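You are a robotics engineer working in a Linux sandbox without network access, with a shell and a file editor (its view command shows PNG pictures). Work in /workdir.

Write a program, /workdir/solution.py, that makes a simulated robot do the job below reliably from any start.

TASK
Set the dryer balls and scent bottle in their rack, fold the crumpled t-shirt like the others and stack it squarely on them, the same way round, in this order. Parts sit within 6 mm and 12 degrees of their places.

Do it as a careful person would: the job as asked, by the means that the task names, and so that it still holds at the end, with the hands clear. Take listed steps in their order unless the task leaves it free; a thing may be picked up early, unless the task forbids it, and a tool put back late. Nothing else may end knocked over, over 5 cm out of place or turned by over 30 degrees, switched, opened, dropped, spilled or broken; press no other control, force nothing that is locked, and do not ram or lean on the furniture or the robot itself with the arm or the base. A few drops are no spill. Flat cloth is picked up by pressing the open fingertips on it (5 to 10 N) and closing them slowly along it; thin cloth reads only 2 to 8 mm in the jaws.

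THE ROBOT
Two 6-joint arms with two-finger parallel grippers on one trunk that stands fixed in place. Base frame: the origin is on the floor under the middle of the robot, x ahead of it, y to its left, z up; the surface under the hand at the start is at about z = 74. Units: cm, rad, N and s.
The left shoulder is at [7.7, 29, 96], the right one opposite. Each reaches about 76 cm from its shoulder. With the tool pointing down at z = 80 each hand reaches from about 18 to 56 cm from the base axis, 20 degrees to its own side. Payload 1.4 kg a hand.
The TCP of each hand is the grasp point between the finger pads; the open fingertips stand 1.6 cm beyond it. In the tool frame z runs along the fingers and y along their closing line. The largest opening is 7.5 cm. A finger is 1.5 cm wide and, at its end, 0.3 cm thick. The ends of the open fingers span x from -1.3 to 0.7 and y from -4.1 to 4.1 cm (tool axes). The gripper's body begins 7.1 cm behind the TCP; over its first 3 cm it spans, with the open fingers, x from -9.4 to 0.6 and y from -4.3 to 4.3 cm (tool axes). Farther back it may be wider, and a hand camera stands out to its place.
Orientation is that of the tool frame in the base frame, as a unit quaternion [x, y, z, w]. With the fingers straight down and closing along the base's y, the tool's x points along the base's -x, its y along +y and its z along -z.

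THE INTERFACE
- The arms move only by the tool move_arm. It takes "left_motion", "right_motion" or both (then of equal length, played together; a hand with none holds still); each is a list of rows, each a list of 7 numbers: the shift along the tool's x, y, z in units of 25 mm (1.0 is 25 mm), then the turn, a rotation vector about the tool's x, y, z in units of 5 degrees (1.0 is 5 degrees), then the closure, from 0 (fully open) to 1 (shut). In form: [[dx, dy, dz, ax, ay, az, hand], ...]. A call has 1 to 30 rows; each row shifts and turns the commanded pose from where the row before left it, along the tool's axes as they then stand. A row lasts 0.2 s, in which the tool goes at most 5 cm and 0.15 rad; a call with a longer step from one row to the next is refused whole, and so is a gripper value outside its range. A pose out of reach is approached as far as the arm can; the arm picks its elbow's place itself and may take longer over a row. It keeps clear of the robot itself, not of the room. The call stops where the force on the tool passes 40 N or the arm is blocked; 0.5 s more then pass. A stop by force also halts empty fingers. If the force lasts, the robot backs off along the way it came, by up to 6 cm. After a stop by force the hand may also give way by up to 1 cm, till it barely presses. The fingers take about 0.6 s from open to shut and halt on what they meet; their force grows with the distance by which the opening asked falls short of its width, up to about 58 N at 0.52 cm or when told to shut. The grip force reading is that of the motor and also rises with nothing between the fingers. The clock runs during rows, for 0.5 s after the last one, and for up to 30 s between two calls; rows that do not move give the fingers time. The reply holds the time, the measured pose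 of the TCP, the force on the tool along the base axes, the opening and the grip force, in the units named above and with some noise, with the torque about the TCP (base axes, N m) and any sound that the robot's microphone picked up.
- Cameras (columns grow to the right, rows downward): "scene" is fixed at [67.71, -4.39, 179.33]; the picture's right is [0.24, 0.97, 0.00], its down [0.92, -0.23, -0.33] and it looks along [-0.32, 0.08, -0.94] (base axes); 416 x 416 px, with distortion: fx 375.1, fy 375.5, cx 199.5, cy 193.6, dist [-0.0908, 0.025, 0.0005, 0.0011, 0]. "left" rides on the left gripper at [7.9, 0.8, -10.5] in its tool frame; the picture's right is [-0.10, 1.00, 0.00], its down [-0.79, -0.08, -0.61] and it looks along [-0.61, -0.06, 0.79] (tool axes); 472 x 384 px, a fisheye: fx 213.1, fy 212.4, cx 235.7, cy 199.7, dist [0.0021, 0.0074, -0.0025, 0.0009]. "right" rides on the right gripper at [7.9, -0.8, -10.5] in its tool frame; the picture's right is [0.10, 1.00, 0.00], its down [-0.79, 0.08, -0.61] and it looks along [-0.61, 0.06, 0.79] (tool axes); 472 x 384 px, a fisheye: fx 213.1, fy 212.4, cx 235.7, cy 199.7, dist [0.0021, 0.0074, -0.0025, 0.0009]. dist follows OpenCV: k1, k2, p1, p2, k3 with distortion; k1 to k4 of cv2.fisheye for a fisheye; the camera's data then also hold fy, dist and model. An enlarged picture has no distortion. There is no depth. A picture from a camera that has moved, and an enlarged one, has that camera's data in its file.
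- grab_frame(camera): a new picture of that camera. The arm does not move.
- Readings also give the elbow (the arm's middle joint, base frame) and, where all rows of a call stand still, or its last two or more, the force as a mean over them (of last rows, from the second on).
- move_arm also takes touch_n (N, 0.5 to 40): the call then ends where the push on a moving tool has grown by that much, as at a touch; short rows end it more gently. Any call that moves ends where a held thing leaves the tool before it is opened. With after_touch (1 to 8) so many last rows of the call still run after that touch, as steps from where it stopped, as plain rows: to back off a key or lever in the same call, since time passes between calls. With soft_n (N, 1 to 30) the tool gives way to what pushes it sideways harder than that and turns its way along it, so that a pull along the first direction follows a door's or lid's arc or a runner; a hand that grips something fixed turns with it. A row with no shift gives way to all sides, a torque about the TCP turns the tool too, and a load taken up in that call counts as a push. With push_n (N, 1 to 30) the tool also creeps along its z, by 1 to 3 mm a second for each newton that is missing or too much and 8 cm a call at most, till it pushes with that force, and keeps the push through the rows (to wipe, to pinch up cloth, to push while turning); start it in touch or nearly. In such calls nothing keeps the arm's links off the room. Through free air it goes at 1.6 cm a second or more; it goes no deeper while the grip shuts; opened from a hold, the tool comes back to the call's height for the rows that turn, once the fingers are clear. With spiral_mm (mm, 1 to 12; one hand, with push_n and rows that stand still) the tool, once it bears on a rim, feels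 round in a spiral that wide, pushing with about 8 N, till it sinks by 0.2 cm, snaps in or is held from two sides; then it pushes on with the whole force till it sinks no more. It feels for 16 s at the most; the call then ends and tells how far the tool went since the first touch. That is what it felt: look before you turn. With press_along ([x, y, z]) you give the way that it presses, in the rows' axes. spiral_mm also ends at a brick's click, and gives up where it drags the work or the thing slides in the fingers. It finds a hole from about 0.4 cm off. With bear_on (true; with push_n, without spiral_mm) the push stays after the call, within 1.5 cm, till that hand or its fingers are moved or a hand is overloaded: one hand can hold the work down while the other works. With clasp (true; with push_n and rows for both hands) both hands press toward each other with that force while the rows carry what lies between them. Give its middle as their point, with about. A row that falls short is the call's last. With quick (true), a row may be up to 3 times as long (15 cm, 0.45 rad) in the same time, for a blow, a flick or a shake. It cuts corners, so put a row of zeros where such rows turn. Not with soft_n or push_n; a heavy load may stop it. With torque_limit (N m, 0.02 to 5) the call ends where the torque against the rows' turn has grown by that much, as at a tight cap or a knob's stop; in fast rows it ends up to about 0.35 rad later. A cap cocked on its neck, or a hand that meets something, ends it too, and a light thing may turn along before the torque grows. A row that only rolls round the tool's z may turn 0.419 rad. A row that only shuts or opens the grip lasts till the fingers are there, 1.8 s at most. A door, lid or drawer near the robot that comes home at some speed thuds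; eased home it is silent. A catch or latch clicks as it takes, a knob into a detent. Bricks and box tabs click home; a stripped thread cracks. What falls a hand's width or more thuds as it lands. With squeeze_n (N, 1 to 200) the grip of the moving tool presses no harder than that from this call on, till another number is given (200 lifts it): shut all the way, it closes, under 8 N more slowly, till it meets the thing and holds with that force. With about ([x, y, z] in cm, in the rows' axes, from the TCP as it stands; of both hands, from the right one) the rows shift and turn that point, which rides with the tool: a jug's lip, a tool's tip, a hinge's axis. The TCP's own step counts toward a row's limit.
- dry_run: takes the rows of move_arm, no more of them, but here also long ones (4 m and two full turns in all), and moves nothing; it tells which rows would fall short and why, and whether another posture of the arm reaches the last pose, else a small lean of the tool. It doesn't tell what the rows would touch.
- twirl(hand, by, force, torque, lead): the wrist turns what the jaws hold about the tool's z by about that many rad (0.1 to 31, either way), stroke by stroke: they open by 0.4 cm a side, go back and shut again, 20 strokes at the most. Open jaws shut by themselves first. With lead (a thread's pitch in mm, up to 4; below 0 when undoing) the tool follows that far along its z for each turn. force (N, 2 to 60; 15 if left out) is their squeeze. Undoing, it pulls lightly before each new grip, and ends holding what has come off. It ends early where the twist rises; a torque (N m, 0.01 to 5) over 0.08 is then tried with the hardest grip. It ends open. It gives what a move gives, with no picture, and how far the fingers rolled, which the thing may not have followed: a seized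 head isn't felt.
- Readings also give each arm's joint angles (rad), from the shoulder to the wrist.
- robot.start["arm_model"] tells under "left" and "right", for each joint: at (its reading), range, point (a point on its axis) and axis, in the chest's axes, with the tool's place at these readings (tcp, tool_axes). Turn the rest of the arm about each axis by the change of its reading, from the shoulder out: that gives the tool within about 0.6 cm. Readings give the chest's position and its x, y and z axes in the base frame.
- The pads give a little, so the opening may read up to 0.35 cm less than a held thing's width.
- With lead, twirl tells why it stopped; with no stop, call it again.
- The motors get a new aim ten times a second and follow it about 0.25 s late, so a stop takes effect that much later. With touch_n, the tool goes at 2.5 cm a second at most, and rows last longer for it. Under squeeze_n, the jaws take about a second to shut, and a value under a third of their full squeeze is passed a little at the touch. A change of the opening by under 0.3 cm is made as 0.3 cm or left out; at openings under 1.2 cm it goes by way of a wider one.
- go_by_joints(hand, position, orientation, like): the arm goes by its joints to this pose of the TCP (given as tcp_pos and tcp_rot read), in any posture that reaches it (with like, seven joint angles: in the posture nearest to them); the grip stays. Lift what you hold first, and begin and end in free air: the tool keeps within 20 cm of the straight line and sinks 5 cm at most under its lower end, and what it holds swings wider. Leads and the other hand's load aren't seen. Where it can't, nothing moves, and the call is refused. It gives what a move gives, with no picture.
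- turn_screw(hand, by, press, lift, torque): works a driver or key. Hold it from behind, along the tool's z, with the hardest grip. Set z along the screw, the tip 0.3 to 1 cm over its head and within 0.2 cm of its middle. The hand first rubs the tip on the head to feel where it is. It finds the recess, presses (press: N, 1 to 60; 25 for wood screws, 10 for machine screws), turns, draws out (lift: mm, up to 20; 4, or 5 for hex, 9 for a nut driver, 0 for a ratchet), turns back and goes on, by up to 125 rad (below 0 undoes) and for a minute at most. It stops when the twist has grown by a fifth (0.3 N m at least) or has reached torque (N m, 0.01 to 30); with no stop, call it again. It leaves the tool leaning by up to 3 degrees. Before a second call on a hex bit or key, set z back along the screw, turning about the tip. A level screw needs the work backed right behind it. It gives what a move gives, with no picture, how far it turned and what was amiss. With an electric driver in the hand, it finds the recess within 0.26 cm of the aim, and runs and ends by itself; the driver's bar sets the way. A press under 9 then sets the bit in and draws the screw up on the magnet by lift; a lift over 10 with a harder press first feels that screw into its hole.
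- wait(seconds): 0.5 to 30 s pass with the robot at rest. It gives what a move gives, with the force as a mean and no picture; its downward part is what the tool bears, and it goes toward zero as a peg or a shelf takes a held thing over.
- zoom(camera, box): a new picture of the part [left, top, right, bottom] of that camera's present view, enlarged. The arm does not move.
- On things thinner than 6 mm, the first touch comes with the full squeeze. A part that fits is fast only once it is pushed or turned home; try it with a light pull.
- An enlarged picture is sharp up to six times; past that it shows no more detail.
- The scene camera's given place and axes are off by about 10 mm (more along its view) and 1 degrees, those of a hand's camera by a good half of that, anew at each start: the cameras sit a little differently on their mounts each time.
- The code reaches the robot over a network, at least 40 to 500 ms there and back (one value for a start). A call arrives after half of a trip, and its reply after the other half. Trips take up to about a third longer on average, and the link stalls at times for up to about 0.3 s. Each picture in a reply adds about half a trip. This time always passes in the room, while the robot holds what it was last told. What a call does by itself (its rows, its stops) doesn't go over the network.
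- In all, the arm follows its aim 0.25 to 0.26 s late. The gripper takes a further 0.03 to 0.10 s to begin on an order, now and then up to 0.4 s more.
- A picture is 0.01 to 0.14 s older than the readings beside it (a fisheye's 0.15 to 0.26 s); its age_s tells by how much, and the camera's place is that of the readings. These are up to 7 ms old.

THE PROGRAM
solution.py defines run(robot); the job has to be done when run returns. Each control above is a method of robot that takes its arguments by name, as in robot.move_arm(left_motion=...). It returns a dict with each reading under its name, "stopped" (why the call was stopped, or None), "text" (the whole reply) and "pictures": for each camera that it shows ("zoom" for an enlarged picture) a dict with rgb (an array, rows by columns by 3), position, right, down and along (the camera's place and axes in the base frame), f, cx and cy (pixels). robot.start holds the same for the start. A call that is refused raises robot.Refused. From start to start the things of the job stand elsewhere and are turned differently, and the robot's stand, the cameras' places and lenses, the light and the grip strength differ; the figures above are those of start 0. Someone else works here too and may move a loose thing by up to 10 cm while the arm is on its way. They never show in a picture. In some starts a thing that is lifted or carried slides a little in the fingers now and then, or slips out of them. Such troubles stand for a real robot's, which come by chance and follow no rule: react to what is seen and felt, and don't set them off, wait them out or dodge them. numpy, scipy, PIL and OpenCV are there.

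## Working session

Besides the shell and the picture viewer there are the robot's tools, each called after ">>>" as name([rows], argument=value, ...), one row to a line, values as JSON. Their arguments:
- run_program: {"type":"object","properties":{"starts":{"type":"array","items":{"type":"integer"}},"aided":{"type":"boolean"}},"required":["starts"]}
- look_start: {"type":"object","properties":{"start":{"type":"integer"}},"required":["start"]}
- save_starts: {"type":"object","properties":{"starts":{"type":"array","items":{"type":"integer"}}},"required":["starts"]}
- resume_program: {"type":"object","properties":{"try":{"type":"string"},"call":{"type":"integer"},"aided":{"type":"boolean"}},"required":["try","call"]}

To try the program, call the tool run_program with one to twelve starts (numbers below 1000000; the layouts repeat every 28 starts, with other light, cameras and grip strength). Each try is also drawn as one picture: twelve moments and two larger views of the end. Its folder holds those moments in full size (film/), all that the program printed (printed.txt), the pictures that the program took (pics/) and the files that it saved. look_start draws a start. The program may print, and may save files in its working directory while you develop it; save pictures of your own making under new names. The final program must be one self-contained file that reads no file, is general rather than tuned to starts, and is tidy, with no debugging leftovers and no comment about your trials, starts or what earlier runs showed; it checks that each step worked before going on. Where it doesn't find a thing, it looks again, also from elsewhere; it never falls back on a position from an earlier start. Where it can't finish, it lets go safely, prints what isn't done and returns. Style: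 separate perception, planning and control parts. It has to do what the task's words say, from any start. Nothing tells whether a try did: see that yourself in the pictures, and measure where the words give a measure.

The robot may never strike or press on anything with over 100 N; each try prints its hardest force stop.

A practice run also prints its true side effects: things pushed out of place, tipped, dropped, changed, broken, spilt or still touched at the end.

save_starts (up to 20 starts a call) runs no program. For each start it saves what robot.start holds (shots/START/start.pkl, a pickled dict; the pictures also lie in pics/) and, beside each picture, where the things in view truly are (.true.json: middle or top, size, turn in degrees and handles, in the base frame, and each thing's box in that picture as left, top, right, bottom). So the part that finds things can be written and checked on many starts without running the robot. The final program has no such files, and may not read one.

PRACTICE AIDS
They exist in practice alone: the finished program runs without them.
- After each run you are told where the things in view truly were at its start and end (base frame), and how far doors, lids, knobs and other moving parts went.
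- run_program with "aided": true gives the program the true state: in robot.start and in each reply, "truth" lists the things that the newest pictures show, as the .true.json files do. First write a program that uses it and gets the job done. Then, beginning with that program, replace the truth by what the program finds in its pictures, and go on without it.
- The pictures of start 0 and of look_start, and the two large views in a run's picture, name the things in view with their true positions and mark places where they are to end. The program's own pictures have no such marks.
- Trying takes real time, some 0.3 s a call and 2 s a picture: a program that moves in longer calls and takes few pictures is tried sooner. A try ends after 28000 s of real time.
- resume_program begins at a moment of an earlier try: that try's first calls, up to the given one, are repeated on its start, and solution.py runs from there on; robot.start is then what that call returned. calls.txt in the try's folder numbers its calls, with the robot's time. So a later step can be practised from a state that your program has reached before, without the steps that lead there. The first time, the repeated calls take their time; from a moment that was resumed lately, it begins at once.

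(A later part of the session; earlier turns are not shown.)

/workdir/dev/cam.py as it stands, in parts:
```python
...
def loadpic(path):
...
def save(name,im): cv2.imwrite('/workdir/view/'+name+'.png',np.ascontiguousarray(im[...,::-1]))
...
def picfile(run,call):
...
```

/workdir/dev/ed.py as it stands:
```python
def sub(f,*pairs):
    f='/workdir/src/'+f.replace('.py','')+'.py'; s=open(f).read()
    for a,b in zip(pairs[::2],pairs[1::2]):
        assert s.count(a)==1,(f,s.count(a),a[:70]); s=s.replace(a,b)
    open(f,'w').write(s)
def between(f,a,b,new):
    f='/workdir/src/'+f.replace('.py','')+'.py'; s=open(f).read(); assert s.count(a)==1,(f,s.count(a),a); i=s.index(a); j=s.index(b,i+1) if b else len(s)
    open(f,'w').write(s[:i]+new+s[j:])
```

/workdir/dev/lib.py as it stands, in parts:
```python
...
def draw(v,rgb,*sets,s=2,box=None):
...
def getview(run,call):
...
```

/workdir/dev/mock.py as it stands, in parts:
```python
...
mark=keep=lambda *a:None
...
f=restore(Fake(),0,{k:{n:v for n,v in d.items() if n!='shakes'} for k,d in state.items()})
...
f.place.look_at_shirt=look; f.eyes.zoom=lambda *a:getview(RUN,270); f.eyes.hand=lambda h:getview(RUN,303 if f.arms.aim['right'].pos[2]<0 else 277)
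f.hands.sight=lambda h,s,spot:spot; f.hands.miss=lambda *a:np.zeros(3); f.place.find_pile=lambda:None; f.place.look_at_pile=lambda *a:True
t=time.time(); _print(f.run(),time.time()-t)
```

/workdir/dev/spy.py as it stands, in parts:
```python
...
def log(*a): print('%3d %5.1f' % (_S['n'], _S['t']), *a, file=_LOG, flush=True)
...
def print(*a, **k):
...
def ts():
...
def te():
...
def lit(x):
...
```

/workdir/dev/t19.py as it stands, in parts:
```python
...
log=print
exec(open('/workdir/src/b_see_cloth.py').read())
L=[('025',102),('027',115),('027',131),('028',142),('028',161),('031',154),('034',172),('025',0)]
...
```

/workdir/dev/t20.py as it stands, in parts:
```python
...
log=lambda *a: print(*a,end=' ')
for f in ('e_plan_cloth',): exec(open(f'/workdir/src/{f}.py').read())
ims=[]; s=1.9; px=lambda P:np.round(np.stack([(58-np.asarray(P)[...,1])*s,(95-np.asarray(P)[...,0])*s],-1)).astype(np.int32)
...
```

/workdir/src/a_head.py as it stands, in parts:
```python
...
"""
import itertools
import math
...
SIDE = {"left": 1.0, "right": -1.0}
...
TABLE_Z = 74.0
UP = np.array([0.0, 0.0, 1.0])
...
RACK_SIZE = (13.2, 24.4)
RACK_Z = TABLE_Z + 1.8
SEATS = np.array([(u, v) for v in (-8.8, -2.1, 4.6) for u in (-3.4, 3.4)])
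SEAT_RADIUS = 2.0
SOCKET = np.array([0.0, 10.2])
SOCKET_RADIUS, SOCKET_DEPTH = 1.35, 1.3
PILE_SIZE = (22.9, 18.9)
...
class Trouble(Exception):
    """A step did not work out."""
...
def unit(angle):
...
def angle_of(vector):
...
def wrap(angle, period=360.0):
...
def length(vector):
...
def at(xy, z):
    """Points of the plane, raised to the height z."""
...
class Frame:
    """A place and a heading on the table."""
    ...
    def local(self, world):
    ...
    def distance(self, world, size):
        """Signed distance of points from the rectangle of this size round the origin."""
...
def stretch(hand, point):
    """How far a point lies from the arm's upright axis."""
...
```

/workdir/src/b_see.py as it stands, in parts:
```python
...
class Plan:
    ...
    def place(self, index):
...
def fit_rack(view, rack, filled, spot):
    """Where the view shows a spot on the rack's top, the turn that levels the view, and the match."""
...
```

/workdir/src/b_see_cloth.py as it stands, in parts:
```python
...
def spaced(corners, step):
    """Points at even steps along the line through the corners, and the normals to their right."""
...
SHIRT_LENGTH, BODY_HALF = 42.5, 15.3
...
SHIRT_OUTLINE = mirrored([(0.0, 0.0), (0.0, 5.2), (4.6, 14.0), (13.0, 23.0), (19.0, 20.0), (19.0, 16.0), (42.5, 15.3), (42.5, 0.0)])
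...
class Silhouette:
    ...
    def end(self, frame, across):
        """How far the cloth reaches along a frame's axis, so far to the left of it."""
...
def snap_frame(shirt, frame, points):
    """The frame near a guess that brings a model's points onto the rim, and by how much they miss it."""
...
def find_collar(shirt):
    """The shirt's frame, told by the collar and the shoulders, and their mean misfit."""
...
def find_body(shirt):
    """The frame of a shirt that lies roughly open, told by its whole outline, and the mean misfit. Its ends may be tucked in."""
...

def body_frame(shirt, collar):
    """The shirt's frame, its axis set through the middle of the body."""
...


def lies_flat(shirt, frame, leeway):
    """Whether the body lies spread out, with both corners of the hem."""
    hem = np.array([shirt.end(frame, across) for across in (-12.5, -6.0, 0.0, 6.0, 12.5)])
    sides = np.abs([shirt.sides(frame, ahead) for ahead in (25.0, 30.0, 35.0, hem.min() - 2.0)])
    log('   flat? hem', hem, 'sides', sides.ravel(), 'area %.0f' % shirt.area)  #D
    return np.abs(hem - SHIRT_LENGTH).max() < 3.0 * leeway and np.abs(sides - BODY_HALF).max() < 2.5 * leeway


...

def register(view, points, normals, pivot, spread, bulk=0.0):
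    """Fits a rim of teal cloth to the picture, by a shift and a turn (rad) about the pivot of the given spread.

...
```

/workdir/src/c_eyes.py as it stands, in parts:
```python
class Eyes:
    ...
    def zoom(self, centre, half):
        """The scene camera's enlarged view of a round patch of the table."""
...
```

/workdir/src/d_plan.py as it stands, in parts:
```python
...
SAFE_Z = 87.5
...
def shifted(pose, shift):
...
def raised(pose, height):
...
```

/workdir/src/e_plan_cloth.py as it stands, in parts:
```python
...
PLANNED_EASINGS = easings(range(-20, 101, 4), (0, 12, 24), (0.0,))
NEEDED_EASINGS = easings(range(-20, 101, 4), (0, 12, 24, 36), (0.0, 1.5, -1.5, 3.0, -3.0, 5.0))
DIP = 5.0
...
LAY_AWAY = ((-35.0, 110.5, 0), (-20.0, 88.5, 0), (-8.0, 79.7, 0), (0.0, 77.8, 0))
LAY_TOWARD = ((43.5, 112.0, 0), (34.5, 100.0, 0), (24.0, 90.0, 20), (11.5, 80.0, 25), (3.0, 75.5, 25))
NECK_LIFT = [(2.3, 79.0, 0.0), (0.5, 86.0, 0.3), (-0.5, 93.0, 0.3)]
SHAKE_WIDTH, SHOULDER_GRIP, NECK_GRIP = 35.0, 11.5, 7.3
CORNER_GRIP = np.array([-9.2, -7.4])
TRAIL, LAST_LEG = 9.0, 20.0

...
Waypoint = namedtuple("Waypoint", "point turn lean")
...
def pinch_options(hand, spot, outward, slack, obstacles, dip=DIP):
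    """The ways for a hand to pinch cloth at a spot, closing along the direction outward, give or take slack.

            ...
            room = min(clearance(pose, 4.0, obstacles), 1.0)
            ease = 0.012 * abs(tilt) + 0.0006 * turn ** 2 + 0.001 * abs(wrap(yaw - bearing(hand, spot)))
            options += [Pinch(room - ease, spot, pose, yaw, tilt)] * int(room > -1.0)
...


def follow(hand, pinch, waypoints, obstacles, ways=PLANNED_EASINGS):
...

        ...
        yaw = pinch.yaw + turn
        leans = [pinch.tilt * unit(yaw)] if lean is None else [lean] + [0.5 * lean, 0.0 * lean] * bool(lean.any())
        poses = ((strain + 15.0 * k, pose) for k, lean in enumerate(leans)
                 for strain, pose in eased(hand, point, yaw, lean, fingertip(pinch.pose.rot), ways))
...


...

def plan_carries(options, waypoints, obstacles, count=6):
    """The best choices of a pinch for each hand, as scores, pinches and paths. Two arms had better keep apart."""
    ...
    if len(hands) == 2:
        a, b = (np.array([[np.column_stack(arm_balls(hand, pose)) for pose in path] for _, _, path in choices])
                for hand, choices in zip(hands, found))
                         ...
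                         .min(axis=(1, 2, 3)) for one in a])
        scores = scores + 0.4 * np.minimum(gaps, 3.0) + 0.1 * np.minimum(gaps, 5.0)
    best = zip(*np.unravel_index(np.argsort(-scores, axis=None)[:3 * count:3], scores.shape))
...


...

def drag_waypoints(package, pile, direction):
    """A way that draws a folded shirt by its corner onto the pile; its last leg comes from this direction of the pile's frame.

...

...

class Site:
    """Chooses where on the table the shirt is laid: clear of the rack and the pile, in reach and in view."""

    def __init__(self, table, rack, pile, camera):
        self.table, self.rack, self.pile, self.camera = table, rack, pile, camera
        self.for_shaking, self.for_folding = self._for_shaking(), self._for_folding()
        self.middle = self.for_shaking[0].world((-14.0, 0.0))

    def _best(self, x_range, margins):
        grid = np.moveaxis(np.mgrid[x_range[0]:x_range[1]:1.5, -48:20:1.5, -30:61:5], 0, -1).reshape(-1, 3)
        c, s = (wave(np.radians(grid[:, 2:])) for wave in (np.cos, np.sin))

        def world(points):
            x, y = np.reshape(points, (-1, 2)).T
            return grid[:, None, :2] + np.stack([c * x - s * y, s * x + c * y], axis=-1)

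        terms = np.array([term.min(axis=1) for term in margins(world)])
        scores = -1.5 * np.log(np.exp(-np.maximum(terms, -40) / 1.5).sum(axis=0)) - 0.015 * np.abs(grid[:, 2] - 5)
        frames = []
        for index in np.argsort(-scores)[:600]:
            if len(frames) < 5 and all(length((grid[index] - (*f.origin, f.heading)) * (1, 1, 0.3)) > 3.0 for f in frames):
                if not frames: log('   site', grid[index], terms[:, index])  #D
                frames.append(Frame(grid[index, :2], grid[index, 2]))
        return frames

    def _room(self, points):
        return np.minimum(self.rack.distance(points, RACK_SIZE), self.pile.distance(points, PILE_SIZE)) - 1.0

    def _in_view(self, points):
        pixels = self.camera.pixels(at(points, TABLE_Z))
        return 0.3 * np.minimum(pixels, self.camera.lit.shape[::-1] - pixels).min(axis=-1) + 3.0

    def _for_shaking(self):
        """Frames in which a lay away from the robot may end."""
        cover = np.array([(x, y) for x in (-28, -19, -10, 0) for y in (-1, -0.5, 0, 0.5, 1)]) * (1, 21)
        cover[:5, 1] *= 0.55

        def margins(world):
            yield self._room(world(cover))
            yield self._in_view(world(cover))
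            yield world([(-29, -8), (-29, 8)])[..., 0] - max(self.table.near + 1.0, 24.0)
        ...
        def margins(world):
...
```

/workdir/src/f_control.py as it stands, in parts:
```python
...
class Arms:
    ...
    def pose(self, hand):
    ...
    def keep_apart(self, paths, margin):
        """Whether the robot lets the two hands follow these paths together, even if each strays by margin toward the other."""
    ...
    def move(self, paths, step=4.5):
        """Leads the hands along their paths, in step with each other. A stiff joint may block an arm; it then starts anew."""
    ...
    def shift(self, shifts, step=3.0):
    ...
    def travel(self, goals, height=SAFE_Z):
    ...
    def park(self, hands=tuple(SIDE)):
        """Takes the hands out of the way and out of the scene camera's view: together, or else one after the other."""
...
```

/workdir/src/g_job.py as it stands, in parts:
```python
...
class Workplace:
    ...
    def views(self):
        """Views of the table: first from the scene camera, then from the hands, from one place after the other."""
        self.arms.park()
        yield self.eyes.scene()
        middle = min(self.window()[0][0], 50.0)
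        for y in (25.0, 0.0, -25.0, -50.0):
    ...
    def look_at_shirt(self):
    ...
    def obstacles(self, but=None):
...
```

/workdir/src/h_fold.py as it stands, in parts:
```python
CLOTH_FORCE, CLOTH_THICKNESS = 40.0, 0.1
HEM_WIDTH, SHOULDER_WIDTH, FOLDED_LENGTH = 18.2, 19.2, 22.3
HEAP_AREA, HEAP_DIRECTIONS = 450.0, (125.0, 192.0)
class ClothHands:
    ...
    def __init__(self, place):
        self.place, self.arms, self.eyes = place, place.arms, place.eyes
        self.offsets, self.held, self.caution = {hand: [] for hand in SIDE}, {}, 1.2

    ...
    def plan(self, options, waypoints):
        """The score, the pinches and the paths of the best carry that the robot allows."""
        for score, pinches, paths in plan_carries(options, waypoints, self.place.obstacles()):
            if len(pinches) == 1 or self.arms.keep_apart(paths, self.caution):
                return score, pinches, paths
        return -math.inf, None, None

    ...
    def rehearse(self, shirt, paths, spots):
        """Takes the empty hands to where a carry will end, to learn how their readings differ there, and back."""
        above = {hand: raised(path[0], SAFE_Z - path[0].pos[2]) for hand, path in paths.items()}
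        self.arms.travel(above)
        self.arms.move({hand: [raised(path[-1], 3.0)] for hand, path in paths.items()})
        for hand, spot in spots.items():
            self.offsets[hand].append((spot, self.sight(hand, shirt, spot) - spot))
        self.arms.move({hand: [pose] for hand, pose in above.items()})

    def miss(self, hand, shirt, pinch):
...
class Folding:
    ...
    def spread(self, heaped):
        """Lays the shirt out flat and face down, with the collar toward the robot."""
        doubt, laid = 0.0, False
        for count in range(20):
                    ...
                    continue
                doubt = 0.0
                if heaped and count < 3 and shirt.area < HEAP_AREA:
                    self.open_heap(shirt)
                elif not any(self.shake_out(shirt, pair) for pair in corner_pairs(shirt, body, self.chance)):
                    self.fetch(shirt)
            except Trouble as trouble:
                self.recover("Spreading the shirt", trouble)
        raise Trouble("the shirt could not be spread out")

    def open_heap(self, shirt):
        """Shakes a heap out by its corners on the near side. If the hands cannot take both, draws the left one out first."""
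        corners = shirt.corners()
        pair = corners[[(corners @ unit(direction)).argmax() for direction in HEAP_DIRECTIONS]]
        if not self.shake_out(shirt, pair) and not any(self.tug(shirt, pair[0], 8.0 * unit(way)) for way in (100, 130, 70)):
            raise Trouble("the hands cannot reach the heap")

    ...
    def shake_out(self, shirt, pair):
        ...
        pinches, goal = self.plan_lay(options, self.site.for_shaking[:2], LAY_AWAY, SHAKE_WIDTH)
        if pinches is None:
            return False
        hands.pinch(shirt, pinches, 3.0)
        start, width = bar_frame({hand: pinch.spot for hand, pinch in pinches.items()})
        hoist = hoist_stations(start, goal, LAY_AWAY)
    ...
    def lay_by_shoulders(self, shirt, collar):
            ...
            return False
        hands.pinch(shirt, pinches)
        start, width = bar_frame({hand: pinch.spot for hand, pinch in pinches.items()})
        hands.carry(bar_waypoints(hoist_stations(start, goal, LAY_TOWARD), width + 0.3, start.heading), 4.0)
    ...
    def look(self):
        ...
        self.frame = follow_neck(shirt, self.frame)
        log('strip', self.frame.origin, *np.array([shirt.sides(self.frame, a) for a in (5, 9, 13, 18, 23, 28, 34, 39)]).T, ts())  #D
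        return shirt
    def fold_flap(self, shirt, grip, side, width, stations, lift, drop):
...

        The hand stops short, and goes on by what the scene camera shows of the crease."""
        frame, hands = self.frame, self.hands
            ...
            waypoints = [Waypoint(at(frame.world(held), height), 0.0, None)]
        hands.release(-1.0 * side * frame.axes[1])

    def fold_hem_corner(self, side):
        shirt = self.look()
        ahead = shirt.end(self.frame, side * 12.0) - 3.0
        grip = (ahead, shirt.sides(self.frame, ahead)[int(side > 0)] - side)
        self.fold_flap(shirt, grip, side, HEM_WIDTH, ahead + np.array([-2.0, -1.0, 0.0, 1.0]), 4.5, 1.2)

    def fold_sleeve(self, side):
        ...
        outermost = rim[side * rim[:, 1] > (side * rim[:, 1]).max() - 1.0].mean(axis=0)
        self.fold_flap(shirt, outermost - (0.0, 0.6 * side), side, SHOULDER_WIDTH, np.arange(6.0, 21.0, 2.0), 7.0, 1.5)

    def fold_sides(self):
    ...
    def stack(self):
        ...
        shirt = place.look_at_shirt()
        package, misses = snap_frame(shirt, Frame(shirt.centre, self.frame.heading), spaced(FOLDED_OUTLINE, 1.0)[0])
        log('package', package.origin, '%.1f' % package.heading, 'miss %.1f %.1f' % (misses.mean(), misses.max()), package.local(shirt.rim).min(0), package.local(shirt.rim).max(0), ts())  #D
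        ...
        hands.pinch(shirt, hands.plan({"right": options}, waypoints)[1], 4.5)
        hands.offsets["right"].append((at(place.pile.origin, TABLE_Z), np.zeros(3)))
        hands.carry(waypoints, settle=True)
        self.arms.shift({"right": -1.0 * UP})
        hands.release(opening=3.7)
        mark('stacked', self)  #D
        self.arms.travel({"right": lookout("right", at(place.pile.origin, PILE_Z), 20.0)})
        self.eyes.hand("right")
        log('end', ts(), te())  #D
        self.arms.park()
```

View /workdir/view/a.png

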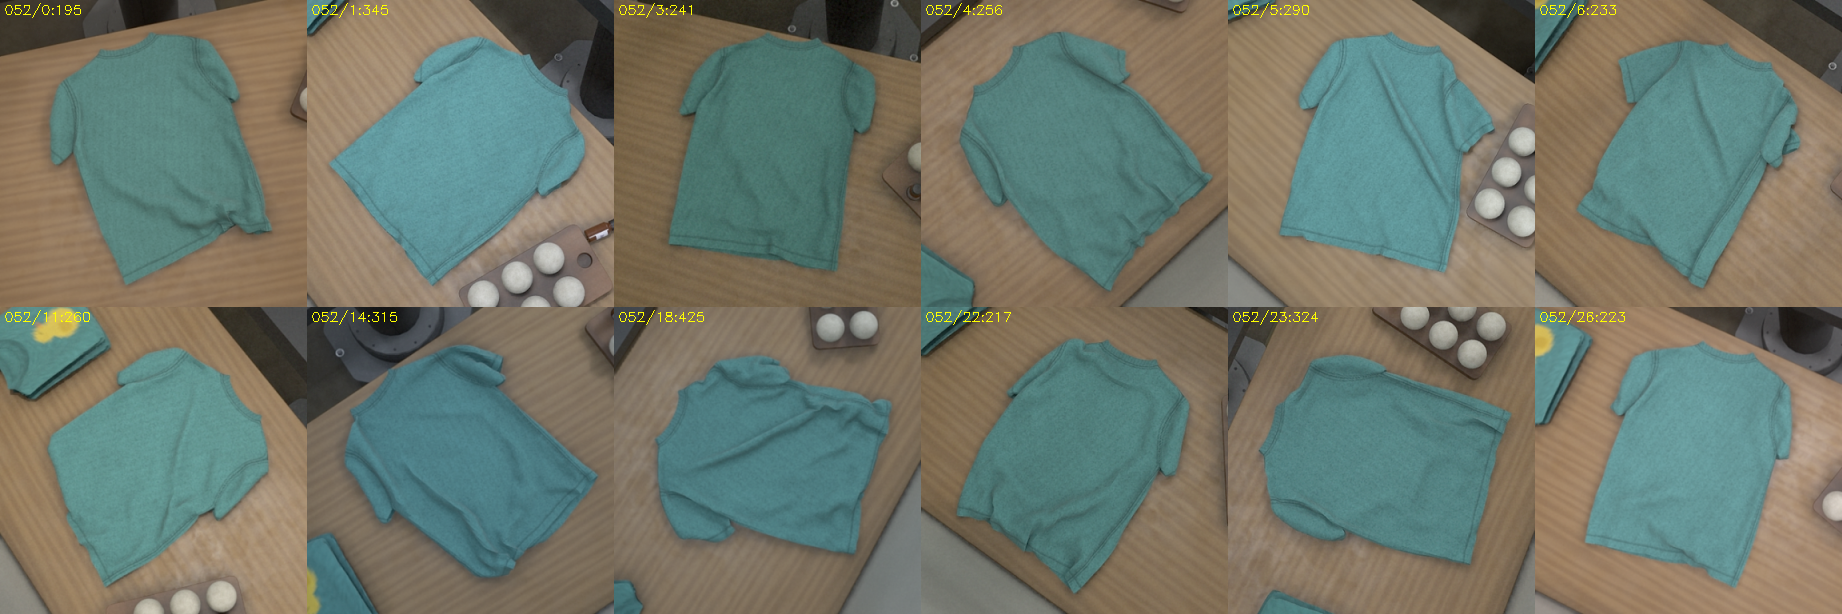

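```bash
cd /workdir/dev; cp -r ../src /tmp/src_052; python - <<'E'
from ed import *
sub('e_plan_cloth',
'ease = 0.012 * abs(tilt) + 0.0006 * turn ** 2','ease = 0.00035 * tilt ** 2 + 0.06 * max(0, tilt - 38) + 0.0006 * turn ** 2',
'(0.0, 1.5, -1.5, 3.0, -3.0, 5.0))','(0.0, 1.5, -1.5, 3.0, -3.0, 5.0, -5.0))',
'''        leans = [pinch.tilt * unit(yaw)] if lean is None else [lean] + [0.5 * lean, 0.0 * lean] * bool(lean.any())
''','''        lean = pinch.tilt * unit(yaw) if lean is None else lean
        leans = [lean] + [0.5 * lean, 0.0 * lean] * bool(lean.any())
''',
'''def plan_carries(options, waypoints, obstacles, count=6):''','''def with_hops(hand, path):
    """A path that begins with each hand rising in its turn, as one does to pinch anew."""
    return [raised(path[0], 5.0 * (hand == rising)) for rising in SIDE] + path


def plan_carries(options, waypoints, obstacles, count=6):''',
'for pose in path] for _, _, path in choices])','for pose in with_hops(hand, path)] for _, _, path in choices])',
'0.4 * np.minimum(gaps, 3.0) + 0.1 * np.minimum(gaps, 5.0)','0.3 * np.minimum(gaps, 5.0) + 0.05 * np.minimum(gaps, 8.0)',
'SHAKE_WIDTH, SHOULDER_GRIP, NECK_GRIP = 35.0, 11.5, 7.3','SHAKE_WIDTH, SHOULDER_GRIP, NECK_GRIP = 35.0, 11.5, 7.2',
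'''CORNER_GRIP = np.array([-9.2, -7.4])
''','''CORNER_GRIP, CORNER_PULL = np.array([-9.2, -7.4]), np.array([-0.6, -0.6])
''')
between('e_plan_cloth','def drag_waypoints','class Site','''def drag_waypoints(package, grip, pile, direction):
    """A way that draws a folded shirt by a grip at its corner onto the pile. Its last leg comes from this direction of the pile's frame.

    The hand turns as the shirt trails behind it."""
    goal = grip + CORNER_PULL
    x, y = goal + LAST_LEG * unit(direction)
    points = [at(package.world(grip), TABLE_Z + 2.0)]
    x0, y0 = pile.local(points[0])
    way = [(np.interp(across, (y + 4.0, max(y0, 30.0)), (x + 1.0, x0)), across, z)
           for across, z in ((24.0, 77.5), (16.0, 83.0), (y + 4.0, 86.5)) if across < y0 - 3.0]
    way += [(x, y, 87.0), (*(goal + 0.45 * LAST_LEG * unit(direction)), 84.0), (*goal, 80.0)]
    points += [at(pile.world(point[:2]), point[2]) for point in way]
    start = trail = package.heading + angle_of(grip)
    waypoints = [Waypoint(points[0], 0.0, np.zeros(2))]
    for a, b in zip(points, points[1:]):
        count = int(length(b - a) / 9.0) + 1
        for share in np.arange(1, count + 1) / count:
            for _ in range(10):
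                trail += math.degrees(math.sin(math.radians(angle_of(b - a) - trail)) * length((b - a)[:2]) / (10 * count * TRAIL))
            waypoints.append(Waypoint(a + share * (b - a), trail - start, np.zeros(2)))
    return waypoints


def square_drag(package, grip, pile):
    """The way onto the pile at whose end the shirt lies square with it."""
    ways = [drag_waypoints(package, grip, pile, direction) for direction in range(15, 56)]
    log('   direction', 15 + np.argmin([abs(wrap(package.heading + way[-1].turn - pile.heading)) for way in ways]))  #D
    return min(ways, key=lambda way: abs(wrap(package.heading + way[-1].turn - pile.heading)))


''')
between('e_plan_cloth','class Site',None,'''class Site:
    """Chooses where on the table the shirt is laid: clear of the rack and the pile, in reach and in view."""

    def __init__(self, table, rack, pile, camera):
        self.table, self.rack, self.pile, self.camera = table, rack, pile, camera
        self.for_shaking, self.for_folding = self._best((46, 75), self._shaking_margins), self._best((20, 42), self._folding_margins)
        self.middle = self.for_shaking[0].world((-14.0, 0.0))

    def suits(self, frame):
        """Whether a flat shirt can be folded where it lies."""
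        grid = [(*f.origin, f.heading) for f in (frame, self.for_folding[0])]
        here, best = self._scores(np.array(grid), self._folding_margins)
        log('   suits %.1f %.1f' % (here, best))  #D
        return here > min(best, 0.0) - 3.5

    @staticmethod
    def _scores(grid, margins):
        """The softened least margin of each frame in a grid of x, y and heading."""
        c, s = (wave(np.radians(grid[:, 2:])) for wave in (np.cos, np.sin))

        def world(points):
            x, y = np.reshape(points, (-1, 2)).T
            return grid[:, None, :2] + np.stack([c * x - s * y, s * x + c * y], axis=-1)

        terms = np.array([term.min(axis=1) for term in margins(world)])
        return -1.5 * np.log(np.exp(-np.maximum(terms, -40) / 1.5).sum(axis=0)) - 0.015 * np.abs(grid[:, 2] - 5)

    def _best(self, x_range, margins):
        grid = np.moveaxis(np.mgrid[x_range[0]:x_range[1]:1.5, -48:20:1.5, -30:61:5], 0, -1).reshape(-1, 3)
        frames = []
        for index in np.argsort(-self._scores(grid, margins))[:600]:
            if len(frames) < 5 and all(length((grid[index] - (*f.origin, f.heading)) * (1, 1, 0.3)) > 3.0 for f in frames):
                if not frames: log('   site', grid[index], self._scores(grid[index:index + 1], margins))  #D
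                frames.append(Frame(grid[index, :2], grid[index, 2]))
        return frames

    def _room(self, points):
        return np.minimum(self.rack.distance(points, RACK_SIZE), self.pile.distance(points, PILE_SIZE)) - 1.0

    def _in_view(self, points):
        pixels = self.camera.pixels(at(points, TABLE_Z))
        return 0.3 * np.minimum(pixels, self.camera.lit.shape[::-1] - pixels).min(axis=-1) + 3.0

    def _shaking_margins(self, world):
        """For the frame in which a lay away from the robot ends."""
        cover = np.array([(x, y) for x in (-28, -19, -10, 0) for y in (-1, -0.5, 0, 0.5, 1)]) * (1, 21)
        cover[:5, 1] *= 0.55
        yield self._room(world(cover))
        yield self._in_view(world(cover))
        yield world([(-29, -8), (-29, 8)])[..., 0] - max(self.table.near + 1.0, 24.0)
        yield self.table.far - world(cover[-5:])[..., 0]
        for hand, side in SIDE.items():
            yield 67.5 - stretch(hand, world((0.0, side * SHAKE_WIDTH / 2)))
            yield world((LAY_AWAY[0][0], side * SHAKE_WIDTH / 2))[..., 0] - 25.0

    def _folding_margins(self, world):
        """For the frame of the flat shirt."""
        cover = np.vstack([spaced(SHIRT_OUTLINE, 4.0)[0], list(itertools.product((12, 22, 32), (-8, 0, 8)))])
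        yield self._room(world(cover))
        yield self._in_view(world(cover[::2]))
        yield world([(2.0, -NECK_GRIP), (2.0, NECK_GRIP)])[..., 0] - max(self.table.near + 1.5, 26.0)
        yield self.table.far - world(cover[::2])[..., 0]
        for side in (1, -1):
            flap = world([(38.0, 15.0 * side), (15.0, 20.0 * side), (38.0, 0.0)])
            yield np.max([((65.0, 65.0, 69.0) - stretch(hand, flap))[:, ::2].min(axis=1, keepdims=True) for hand in SIDE], axis=0)
        for hand, side in SIDE.items():
            yield 73.0 - stretch(hand, world((LAY_TOWARD[0][0], side * SHOULDER_GRIP)))
            yield 66.0 - stretch(hand, world([(31.0, side * NECK_GRIP), (2.0, side * NECK_GRIP)]))
''')
sub('e_plan_cloth','''            flap = world([(38.0, 15.0 * side), (15.0, 20.0 * side), (38.0, 0.0)])
            yield np.max([((65.0, 65.0, 69.0) - stretch(hand, flap))[:, ::2].min(axis=1, keepdims=True) for hand in SIDE], axis=0)
''','''            flap = world([(38.0, 15.0 * side), (38.0, 0.0)])
            yield np.max([((65.5, 69.5) - stretch(hand, flap)).min(axis=1, keepdims=True) for hand in SIDE], axis=0)
''')
sub('b_see_cloth','''def body_frame(shirt, collar):''','''def find_neck(shirt):
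    """The shirt's frame as the collar tells it and as the body does, each None where it is doubtful, and the collar's misfit."""
    (collar, misfit), (body, body_misfit) = find_collar(shirt), find_body(shirt)
    log('shirt', shirt.centre, 'area %.0f collar' % shirt.area, collar.origin, '%.0f %.2f body' % (collar.heading, misfit), body.origin, '%.0f %.2f' % (body.heading, body_misfit), shirt.face_up, ts())  #D
    body = body if body_misfit < 0.9 else None
    if shirt.area < 700.0 or misfit > 0.36 or body and misfit > 0.2 and length(collar.origin - body.origin) > 5.0:
        collar = None
    return collar, body, misfit


def body_frame(shirt, collar):''',
'''    hem = np.array([shirt.end(frame, across) for across in (-12.5, -6.0, 0.0, 6.0, 12.5)])
    sides = np.abs([shirt.sides(frame, ahead) for ahead in (25.0, 30.0, 35.0, hem.min() - 2.0)])
    log('   flat? hem', hem, 'sides', sides.ravel(), 'area %.0f' % shirt.area)  #D
    return np.abs(hem - SHIRT_LENGTH).max() < 3.0 * leeway and np.abs(sides - BODY_HALF).max() < 2.5 * leeway
''','''    hem = np.array([shirt.end(frame, across) for across in (-12.5, -6.0, 0.0, 6.0, 12.5)])
    sides = np.abs([shirt.sides(frame, ahead) for ahead in (25.0, 30.0, 35.0, hem.min() - 2.0)])
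    log('   flat? hem', hem, 'sides', sides.ravel(), 'area %.0f' % shirt.area)  #D
    return max(np.ptp(hem) / 3.0, np.abs(hem - SHIRT_LENGTH - 1.0).max() / 2.7, np.abs(sides - BODY_HALF).max() / 2.2) < leeway
''',
'''def register(view,''','''def find_package(shirt, heading):
    """The frame and the size of the least rectangle round a folded shirt that heads roughly this way."""
    frames = [Frame(shirt.centre, heading + turn) for turn in np.arange(-20.0, 20.1, 0.5)]
    frame = min(frames, key=lambda frame: np.ptp(np.percentile(frame.local(shirt.rim), (3, 97), axis=0), axis=0).prod())
    ends = np.percentile(frame.local(shirt.rim), (1, 99), axis=0)
    return Frame(frame.world(ends.mean(axis=0)), frame.heading), np.ptp(ends, axis=0)


def register(view,''')
sub('h_fold',
'HEM_WIDTH, SHOULDER_WIDTH, FOLDED_LENGTH = 18.2, 19.2, 22.3','HEM_WIDTH, SHOULDER_WIDTH, FOLDED_LENGTH = 16.8, 17.6, 22.3',
'''        for score, pinches, paths in plan_carries(options, waypoints, self.place.obstacles()):
            if len(pinches) == 1 or self.arms.keep_apart(paths, self.caution):
                return score, pinches, paths
''','''        plans = plan_carries(options, waypoints, self.place.obstacles())
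        for margin, (score, pinches, paths) in itertools.product((self.caution + 1.0, self.caution), plans):
            read = {hand: [shifted(pose, self.offset(hand, pose.pos)) for pose in with_hops(hand, path)] for hand, path in paths.items()}
            if len(pinches) == 1 or self.arms.keep_apart(read, margin):
                if len(pinches) == 2: log('   gap %.1f margin %.1f' % (min(map(arm_gap, *read.values())), margin))  #D
                return score, pinches, paths
''',
'self.caution = {hand: [] for hand in SIDE}, {}, 1.2','self.caution = {hand: [] for hand in SIDE}, {}, 1.0',
'''        above = {hand: raised(path[0], SAFE_Z - path[0].pos[2]) for hand, path in paths.items()}
        self.arms.travel(above)
        self.arms.move({hand: [raised(path[-1], 3.0)] for hand, path in paths.items()})
        for hand, spot in spots.items():
            self.offsets[hand].append((spot, self.sight(hand, shirt, spot) - spot))
''','''        above = {hand: raised(path[0], SAFE_Z - path[0].pos[2]) for hand, path in paths.items()}
        self.arms.travel(above)
        self.arms.move({hand: [raised(path[-1], 3.0)] for hand, path in paths.items()})
        for hand, spot in spots.items():
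            with contextlib.suppress(Trouble):
                self.offsets[hand].append((spot, self.sight(hand, shirt, spot) - spot))
''')
between('h_fold','        doubt, laid = 0.0, False','                doubt = 0.0\n','''        doubt = 0.0
        for count in range(20):
            mark('spread', self)  #D
            try:
                shirt = self.place.look_at_shirt()
                collar, body, misfit = find_neck(shirt)
                if collar and not shirt.face_up:
                    self.frame = body_frame(shirt, collar)
                    if self.site.suits(self.frame) and lies_flat(shirt, self.frame, 0.9 + 0.06 * count):
                        return
                known = collar if collar and misfit + doubt < 0.36 else body if doubt < 0.2 else None
                doubt += 0.07
                if known and self.lay_by_shoulders(shirt, known):
                    continue
''')
sub('h_fold',
'''        The hand stops short, and goes on by what the scene camera shows of the crease."""''','''        The hand stops short, and goes on by what the scene camera shows of the crease. Gives whether a hand can do so."""''',
'''        hands.pinch(shirt, pinches)
        for _ in range(4):''','''        if pinches is None:
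            return False
        hands.pinch(shirt, pinches)
        for _ in range(4):''',
'''        hands.release(-1.0 * side * frame.axes[1])
''','''        hands.release(-1.0 * side * frame.axes[1])
        return True
''',
'''        ahead = shirt.end(self.frame, side * 12.0) - 3.0
        grip = (ahead, shirt.sides(self.frame, ahead)[int(side > 0)] - side)
        self.fold_flap(shirt, grip, side, HEM_WIDTH, ahead + np.array([-2.0, -1.0, 0.0, 1.0]), 4.5, 1.2)
''','''        for ahead in shirt.end(self.frame, side * 12.0) - np.array([5.0 + 2.0 * (side < 0), 7.5, 9.5]):
            grip = (ahead, shirt.sides(self.frame, ahead)[int(side > 0)] - side)
            if self.fold_flap(shirt, grip, side, HEM_WIDTH, ahead + np.arange(-3.0, 3.1, 1.5), 4.5, 1.2):
                return
        raise Trouble("the hands cannot reach the hem")
''',
'''        self.fold_flap(shirt, outermost - (0.0, 0.6 * side), side, SHOULDER_WIDTH, np.arange(6.0, 21.0, 2.0), 7.0, 1.5)
''','''        if not self.fold_flap(shirt, outermost - (0.0, 0.6 * side), side, SHOULDER_WIDTH, np.arange(6.0, 21.0, 2.0), 7.0, 1.5):
            raise Trouble("the hands cannot reach the sleeve")
''',
'for a in (5, 9, 13, 18, 23, 28, 34, 39)]','for a in (5, 11, 17, 23, 29, 35, 41)]')
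between('h_fold',"        package, misses = snap_frame(shirt","        hands.offsets[\"right\"].append",'''        package, size = find_package(shirt, self.frame.heading)
        rim = package.local(shirt.rim)
        grip = rim[(rim @ (1.0, 1.0)).argmin()] + (1.5, 1.5)
        log('package', package.origin, '%.1f' % package.heading, 'size', size, 'fill %.2f' % (shirt.area / size.prod()), 'grip', grip, ts())  #D
        waypoints = {"right": square_drag(package, grip, place.pile)}
        options = pinch_options("right", at(package.world(grip), TABLE_Z), package.heading + angle_of(grip), 10, place.obstacles())
        self.eyes.zoom(place.pile.origin, 19.0)  #D
        hands.pinch(shirt, hands.plan({"right": options}, waypoints)[1], 4.5)
''')
sub('h_fold','''        self.arms.shift({"right": -1.0 * UP})
''','''        self.arms.shift({"right": -1.0 * UP})
        self.eyes.zoom(place.pile.origin, 19.0); log('held', te())  #D
''','''        log('end', ts(), te())  #D
        self.arms.park()
''','''        self.arms.park()
        self.eyes.zoom(place.pile.origin, 19.0); log('end', te())  #D
''')
sub('a_head','import itertools','import contextlib\nimport itertools')
E
sed -i 's/f.hands.miss=lambda/f.hands.keep=None; f.hands.miss=lambda/' mock.py; python mock.py 2>&1 | cut -c1-170 | grep -vE "press|carried|shut|dry" | tail -42
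```

```text
LOOK 203
 29   0.0 PRINT LOOK 203
 29   0.0 shirt [48.8 -4.5] area 1332 collar [26.7 -7.5] 7 0.11 body [26.9 -7.4] 7 0.36 False 
 29   0.0    suits 0.7 0.8
 29   0.0    flat? hem [43.4 42.7 43.1 43.5 44.5] sides [15.7 15.9 15.9 15.9 15.7 15.7 14.8 15. ] area 1332
LOOK 203
 29   0.0 PRINT LOOK 203
 29   0.0 strip [26.8 -7.5] [-15.6 -17.7 -17.4 -15.6 -15.8 -15.7 -14.7] [15.7 17.3 18.  15.7 15.9 15.7 15. ] 
 30   0.0   pinch {'left': (array([63.9, 11.7]), 7, 31, 0.6)}
 37   0.0    crease 8.4 held [39.3  4.1] [] []
 38   0.0    crease 8.4 held [39.3  2.6] [] []
LOOK 218
 40   0.0 PRINT LOOK 218
 40   0.0 strip [27.2 -6.7] [-16.  -18.3 -17.8 -15.9 -16.1 -15.8 -14.7] [13.5 16.3 15.8 11.8 10.5  9.3  8.3] 
 41   0.0   pinch {'right': (array([ 64.6, -17.3]), 6, 31, 0.7)}
 48   0.0    crease -7.7 held [36.  -2.3] [] []
 49   0.0    crease -7.7 held [36.  -0.8] [] []
LOOK 232
 51   0.0 PRINT LOOK 232
 51   0.0 strip [27.3 -6.8] [-15.2 -18.  -17.4 -13.1 -12.  -11.1 -10. ] [13.8 16.4 16.  11.9 10.5  9.3  8.6] 
 52   0.0   pinch {'left': (array([39.3, 10.2]), 6, 0, 1.0)}
 58   0.0    crease 8.8 held [13.9  3.6] [ 6  8 10 12 14 16 18 20] [9.  9.2 9.2 9.2 8.9 8.9 8.9 8.8]
LOOK 244
 60   0.0 PRINT LOOK 244
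 60   0.0 strip [27.4 -6.9] [-15.4 -17.9 -17.5 -13.  -12.  -11.1 -10. ] [7.5 8.3 8.6 9.4 9.4 8.9 8.6] 
 61   0.0   pinch {'right': (array([ 42.7, -22.2]), 6, 0, 1.0)}
 67   0.0    crease -9.2 held [13.4 -3. ] [ 6  8 10 12 14 16 18 20] [-9.  -9.3 -9.1 -9.1 -9.2 -9.2 -9.4 -9.7]
LOOK 257
 69   0.0 PRINT LOOK 257
 69   0.0 strip [27.4 -6.9] [-7.7 -7.9 -8.1 -8.5 -9.  -9.4 -9.5] [7.5 8.3 8.6 9.4 9.4 9.  8.6] 
 70   0.0    gap 5.1 margin 2.0
 70   0.0    half [27.4 -6.8] 6.6 strip 43.8 {'left': array([28.4,  0.5, 74. ]), 'right': array([ 30.3, -13.8,  74. ])}
 73   0.0   pinch {'left': (array([28.4,  0.5]), 266, 31, 0.6), 'right': (array([ 30.3, -13.8]), 286, -24, 0.7)}
 80   0.0    hem 32.1 aside -0.5 
LOOK 280
 83   0.0 PRINT LOOK 280
 83   0.0 package [53.5 -4.2] 9.6 size [22.2 20.8] fill 0.88 grip [-8.7 -7.8] 
 83   0.0    direction 34
 84   0.0   pinch {'right': (array([ 46.2, -13.3]), -38, 0, 0.9)}
 93   0.0 held 
 97   0.0 end 
[] 16.731066703796387
```

```bash
cd /workdir; sed -n '/^ *[0-9]* *[0-9.]* bottle left/,/ shirt \[/p' runs/052_start1/log.txt | sed -E 's/array\(//g; s/\]\)/]/g; s/ +/ /g' | grep -vE " ball | seat |again" | cut -c1-200 | head -40; echo ======; grep -E "survey|PRINT|ball" runs/052_start22/log.txt | sed -E 's/ +/ /g' | cut -c1-160 | head -14; echo =====; grep -E "survey|PRINT|seat " runs/052_start18/log.txt | sed -E 's/ +/ /g' | cut -c1-160 | head -12
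```

```text
 39 59.9 bottle left [37.2 6. 74. ] tilt 0 score 1.6 seen [ 1.6 -1.5 -0.8] 0.89 true-seen [-0.8 0.6 4. ]
 47 72.1 socket tilt 14 14 score 1.3 foot [-0.6 -0. 3.7]
 49 73.0 way [-1.6 0.2 -5.4] slid [-0.3 0. -0.2] up [-0.3 -0. 0.9] 0.99 0.99 TRUE middle-socket [-0.2 -0. 5.7] tilt 14
 51 75.2 way [-1.2 0.2 -2.2] slid [-0.4 -0. -0.2] up [-0.2 0. 1. ] 0.99 0.99 TRUE middle-socket [-0.7 -0.1 3. ] tilt 8
 54 79.8 down [ 0.5 0.1 -0.4] [0.0, -0.5, 0.6]
 60 87.5 swept 5 [-0.5 0.1 -0.9] [3.4, 0.0, 10.1]
 61 87.5 way [0.3 0. 0.4] slid [-0.3 -0. -0.1] up [-0.3 -0. 0.9] 0.98 0.99 TRUE middle-socket [-2.4 0.2 0. ] tilt 15
 61 87.5 right True slack 3.4
 66 93.4 socket: top [-2.4 -0.1 5. ] [-0.5 0. 0.9] 0.48 0.93 TRUE middle-socket [-5.1 1.1 -3.8] tilt 90
 66 93.4 cap offset None TRUE middle-socket [-5.1 1.1 -3.8] tilt 90
 74 104.1 PRINT Racking a bottle: nothing is held: the left hand reads 0.0 cm.
 86 110.2 bottle candidates [(1.51, [42.0, 30.0], (0.98, [43.0, 30.0]]
 86 110.2 survey [ 30.2 91.2 -76.2 47.2] balls 6 [0 0 0 0 0 0] [41.8 30. 74. ]
 88 119.5 bottle left [41.8 30. 74. ] tilt 0 score 1.6 seen [ 1.5 -0.4 -0.3] 0.56 true-seen [-0.3 -0.2 1.5]
 88 119.5 PRINT Racking a bottle: the bottle is not where it was.
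 98 124.2 bottle candidates [(np.float64(1.27), [42.0, 30.0], (np.float64(0.76), [43.0, 30.0]]
 98 124.2 survey [ 30.2 91.2 -76.2 47.2] balls 6 [0 0 0 0 0 0] [41.8 30. 74. ]
218 323.2 bottle left [41.8 30. 74. ] tilt -4 score 1.4 seen [-0.4 0.5 -0.6] 0.59 true-seen [ 1.5 -1.1 1.8]
218 323.2 PRINT Racking a bottle: the bottle is not where it was.
228 328.6 bottle candidates [(np.float64(1.01), [42.0, 30.0], (np.float64(0.55), [90.0, 43.0]]
228 328.6 survey [ 30.2 91.2 -76.2 47.2] balls 0 [1 1 1 1 1 1] [41.8 30. 74. ]
230 336.7 bottle left [41.8 30. 74. ] tilt -4 score 1.4 seen [ 3.5 -0.3 0.6] 0.63 true-seen [-2.4 -0.3 0.6]
230 336.7 PRINT Racking a bottle: the bottle is not where it was.
240 341.2 bottle candidates [(np.float64(0.78), [42.0, 30.0], (np.float64(0.55), [90.0, 43.0]]
246 341.2 bottle candidates [(np.float64(0.77), [42.0, 30.0], (np.float64(0.48), [90.0, 25.0]]
253 341.2 bottle candidates [(np.float64(0.76), [42.0, 30.0], (np.float64(0.45), [91.0, 9.0]]
259 341.2 bottle candidates [(np.float64(0.51), [31.0, -33.0], (np.float64(0.44), [91.0, -13.0]]
263 341.2 bottle candidates [(np.float64(0.49), [31.0, -33.0]]
265 356.8 bottle candidates [(np.float64(0.64), [44.0, -40.0], (np.float64(0.62), [44.0, -40.0]]
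267 361.5 bottle candidates [(np.float64(0.51), [50.0, -20.0], (np.float64(0.5), [31.0, -10.0]]
269 366.7 bottle candidates [(np.float64(0.58), [44.0, -59.0], (np.float64(0.57), [40.0, -55.0]]
272 374.8 bottle candidates [(np.float64(0.7), [44.0, 28.0], (np.float64(0.58), [31.0, 9.0]]
274 379.3 bottle candidates [(np.float64(0.85), [40.0, 32.0], (np.float64(0.8), [47.0, 33.0]]
275 384.1 survey [ 30.2 91.2 -76.2 47.2] balls 0 [1 1 1 1 1 1] None
278 387.4 pile [ 52.5 -48. ] 6.8 match 0.94 1.00 TRUE-seen [-0.4 0. ] 1.2
279 387.4 site [67. -7.5 5. ] [ 6.7 23.9 6.2 22.4 4.7 5.6 4.8 8.7]
279 387.4 site [30.5 0. 0. ] [ 2. 28.5 0.8 18.2 0.1 2.5 7. 2.5 7. ]
282 391.9 shirt [ 62.1 -19.8] area 343 collar [ 68.1 -12.5] 227 0.45 body 228 2.59 False TRUE c [ 61.8 -19.5 76.2] open 0.22 neck [ 66.6 -16.3 74.2] top 80.5 wall 424
======
 19 17.1 survey [ 14.5 75. -65.5 56.5] balls 6 [0 0 0 0 0 0] [26.2 -8.7 74. ]
 49 99.4 ball left [34.8 16. ] tilt 0 score 1.6 seen [-0.2 1.3 0.2] 0.97 1 true-seen [ 0.7 -0.2 -0.2]
 62 121.8 ball left [44.7 17.4] tilt 0 score 1.6 seen [-0.4 1.1 0.1] 0.98 1 true-seen [ 0.6 0. -0.1]
 76 148.5 ball left [55.8 8.7] tilt 16 score 1.3 seen [-0.6 1.5 0.1] 0.99 1 true-seen [ 0.7 -0. -0.1]
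 91 172.4 ball left [ 33.2 -20.2] tilt 24 score 1.1 seen [0.4 2.2 0.3] 0.99 1 true-seen [ 0.3 -0.4 -0.3]
107 200.2 ball left [25. 3.5] tilt -4 score 1.0 seen [0.2 1.7 0.2] 0.94 1 true-seen [ 0.6 -0.4 -0.2]
119 219.1 PRINT Racking a ball: no ball is in reach.
122 225.2 survey [ 14.5 75. -65.5 56.5] balls 1 [0 1 1 1 1 1] [43.1 41.2 74.5]
122 225.2 PRINT Racking a ball: no ball is in reach.
124 225.2 survey [ 14.5 75. -65.5 56.5] balls 1 [0 1 1 1 1 1] [43.1 41.2 74.5]
124 225.2 PRINT Racking a ball: no ball is in reach.
126 225.2 survey [ 14.5 75. -65.5 56.5] balls 1 [0 1 1 1 1 1] [43.1 41.2 74.5]
126 225.2 PRINT Racking a ball: no ball is in reach.
128 225.2 survey [ 14.5 75. -65.5 56.5] balls 1 [0 1 1 1 1 1] [43.1 41.2 74.5]
=====
 19 17.1 survey [ 14.8 74.5 -65.2 36.8] balls 6 [0 0 0 0 0 0] [ 20.9 -43.4 74. ]
 89 132.7 seat 1 tilt 8 score 1.2 err [0.1 0. 0.4] vs plan [ 0.4 0.2 -0.5]
103 153.1 seat 0 tilt 0 score 1.3 err [0.4 0. 0.3] vs plan [ 0.2 0.5 -0.1]
116 172.6 seat 3 tilt 0 score 1.4 err [-0.1 -0. 0.7] vs plan [ 0.5 -0.2 -0.5]
130 192.1 seat 2 tilt 0 score 0.4 err [ 0. 0.1 -0.1] vs plan [ 0.6 -0.1 -0.2]
162 246.6 seat 5 tilt 0 score 1.4 err [-0. 0.1 0.7] vs plan [0.3 0. 0. ]
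176 267.7 seat 4 tilt 0 score 0.3 err [ 0.5 -0.1 0.6] vs plan [-0.2 -0.5 -0.4]
182 275.6 survey [ 14.8 74.5 -65.2 36.8] balls 0 [1 1 1 1 1 1] [40.3 25. 74.5]
356 482.0 PRINT Spreading the shirt: the arm fell short of a pose.
358 483.9 PRINT Letting the shirt go: the arm fell short of a pose.
503 719.4 PRINT Folding the shirt in half: the shirt does not lie where it did.
523 757.2 PRINT Folding the shirt in half: the arm was stopped in row 3 (right hand): the held thing left the tool.
```

```bash
cd /workdir/dev; sed -n '/^def rack_edges/,/^def /p;/^def fit_rack/,/^def /p;/^def fit_edges/,/^def /p' ../src/b_see.py; python - <<'E'
exec(open('lib.py').read())
ims=[]
for n in (49,51,61):
    v=getview('052/1',n); R=[t for t in v.truth if 'rack' in t['name']][0]
    S=eval([l for l in open('/workdir/runs/052_start1/marks.txt')][0].split(' ',2)[2]); rack=S['place']['rack']
    v.screens=v.screens+[(v.tool.pos,v.opening/2+.6)]
    hole,turn,m=fit_rack(v,rack,np.zeros(6,bool),SOCKET); print(n,hole,m,rack.world(SOCKET),rack.heading,R['centre'],R['yaw'],Rotation.from_matrix(turn).as_rotvec(degrees=True))
    ring=np.array([unit(a) for a in range(0,360,15)])
    P=[hole+(at(rack.world(c+r*ring),RACK_Z)-at(rack.world(SOCKET),RACK_Z))@turn.T for c,r in [(SOCKET,SOCKET_RADIUS)]+[(s,SEAT_RADIUS) for s in SEATS]]
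    ims.append(draw(v,v.rgb,np.vstack(P),s=1))
im=cam.loadpic(cam.picfile('052/22',119))['rgb'] if 0 else getview('052/22',121).rgb
ims.append(cv2.resize(im,(472,384)))
cam.save('a',cam.grid(ims,4))
E
```

```text
def rack_edges(view, rack, filled):
    """The edges of the rack, with balls in the filled seats."""
    edges = [circle_edge(at(rack.world(SOCKET), RACK_Z), SOCKET_RADIUS, range(0, 360, 20), DARKER)]
    for place, full in zip(rack.world(SEATS), filled):
        edges.append(ball_edge(view, at(place, SEATED_BALL_Z)) if full else
                     circle_edge(at(place, RACK_Z), SEAT_RADIUS, range(0, 360, 24), DARKER))
    rim = border(RACK_SIZE, 7)
    outward = np.trunc(rim / RACK_SIZE * 2.01) @ rack.axes
    edges.append(edge(at(rack.world(rim), RACK_Z), at(outward[:, ::-1] * (1, -1), 0), at(outward, 0), UNLIKE))
    edges = np.concatenate(edges)
    for centre in at(rack.world(SEATS[filled]), SEATED_BALL_Z):
        edges = edges[view.miss(edges[:, 0], centre) > BALL_RADIUS - 0.05]
    return edges


def bottle_edges(view, foot, up=UP):
def fit_edges(view, edges, pivot, spread, widest=0.6):
    """Fits a model's edges to the picture, by a shift and a turn (rad) about the pivot of the given spread.

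    Gives where the pivot truly is, the turn as a matrix, and the match from 0 to 1."""
    points, tangents, outward, cues = np.moveaxis(edges, 1, 0)
    normals = np.cross(tangents, points - view.position)
    normals *= (np.sign((normals * outward).sum(axis=1)) / length(normals))[:, None]
    random = np.random.default_rng(0)
    best, scatter = np.zeros(6), np.diag(np.square(spread))
    for count, gap in zip((2500, 2000) + 6 * (700,), np.geomspace(widest, 0.14, 8)):
        seen = view.sees(pivot + best[:3] + (points - pivot) @ turn_about(best[3:]).T)
        if seen.sum() < 8:
            return pivot, np.eye(3), 0.0
        tries = random.multivariate_normal(best, scatter, count)
        turns = Rotation.from_rotvec(tries[:, 3:]).as_matrix().transpose(0, 2, 1)
        inner, outer = (view.tone_at(pivot + tries[:, None, :3] + (points + side * normals - pivot)[seen] @ turns)
                        for side in (-gap, gap))
        contrast = np.where(cues[seen].any(axis=1), ((outer - inner) * cues[seen]).sum(axis=2),
                            3.0 * length(outer - inner))
        before_cloth = 4.0 * np.minimum(outer[..., 2] - inner[..., 2], 2 * (outer[..., 2] - 0.3)) * (inner[..., 2] < 0.3)
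        match = np.tanh(np.where(before_cloth > 0, np.maximum(before_cloth, contrast), contrast)).mean(axis=1)
        order = np.argsort(0.006 * ((tries / spread) ** 2).sum(axis=1) - match)
        elite = tries[order[:30]]
        best, scatter = elite[:10].mean(axis=0), 1.6 * np.cov(elite.T)
    return pivot + best[:3], turn_about(best[3:]), float(match[order[0]])


def filled_seats(view, rack):
def fit_rack(view, rack, filled, spot):
    """Where the view shows a spot on the rack's top, the turn that levels the view, and the match."""
    return fit_edges(view, rack_edges(view, rack, filled), at(rack.world(spot), RACK_Z), (1.2, 1.2, 0.9, 0.06, 0.06, 0.06))


49 [49.21 31.56 75.46] 0.8787678882662173 [49.24 31.2 ] 78.67826783072272 [59.0, 29.1, 74.9] 78.0 [ 0.79  1.06 -1.92]
51 [48.89 31.52 75.76] 0.7216097338295085 [49.24 31.2 ] 78.67826783072272 [59.0, 29.1, 74.9] 78.0 [ 3.48 -1.85 -0.64]
61 [48.93 31.42 75.37] 0.8347841887437865 [49.24 31.2 ] 78.67826783072272 [59.0, 29.1, 74.9] 78.0 [ 1.27 -0.03 -2.22]
```

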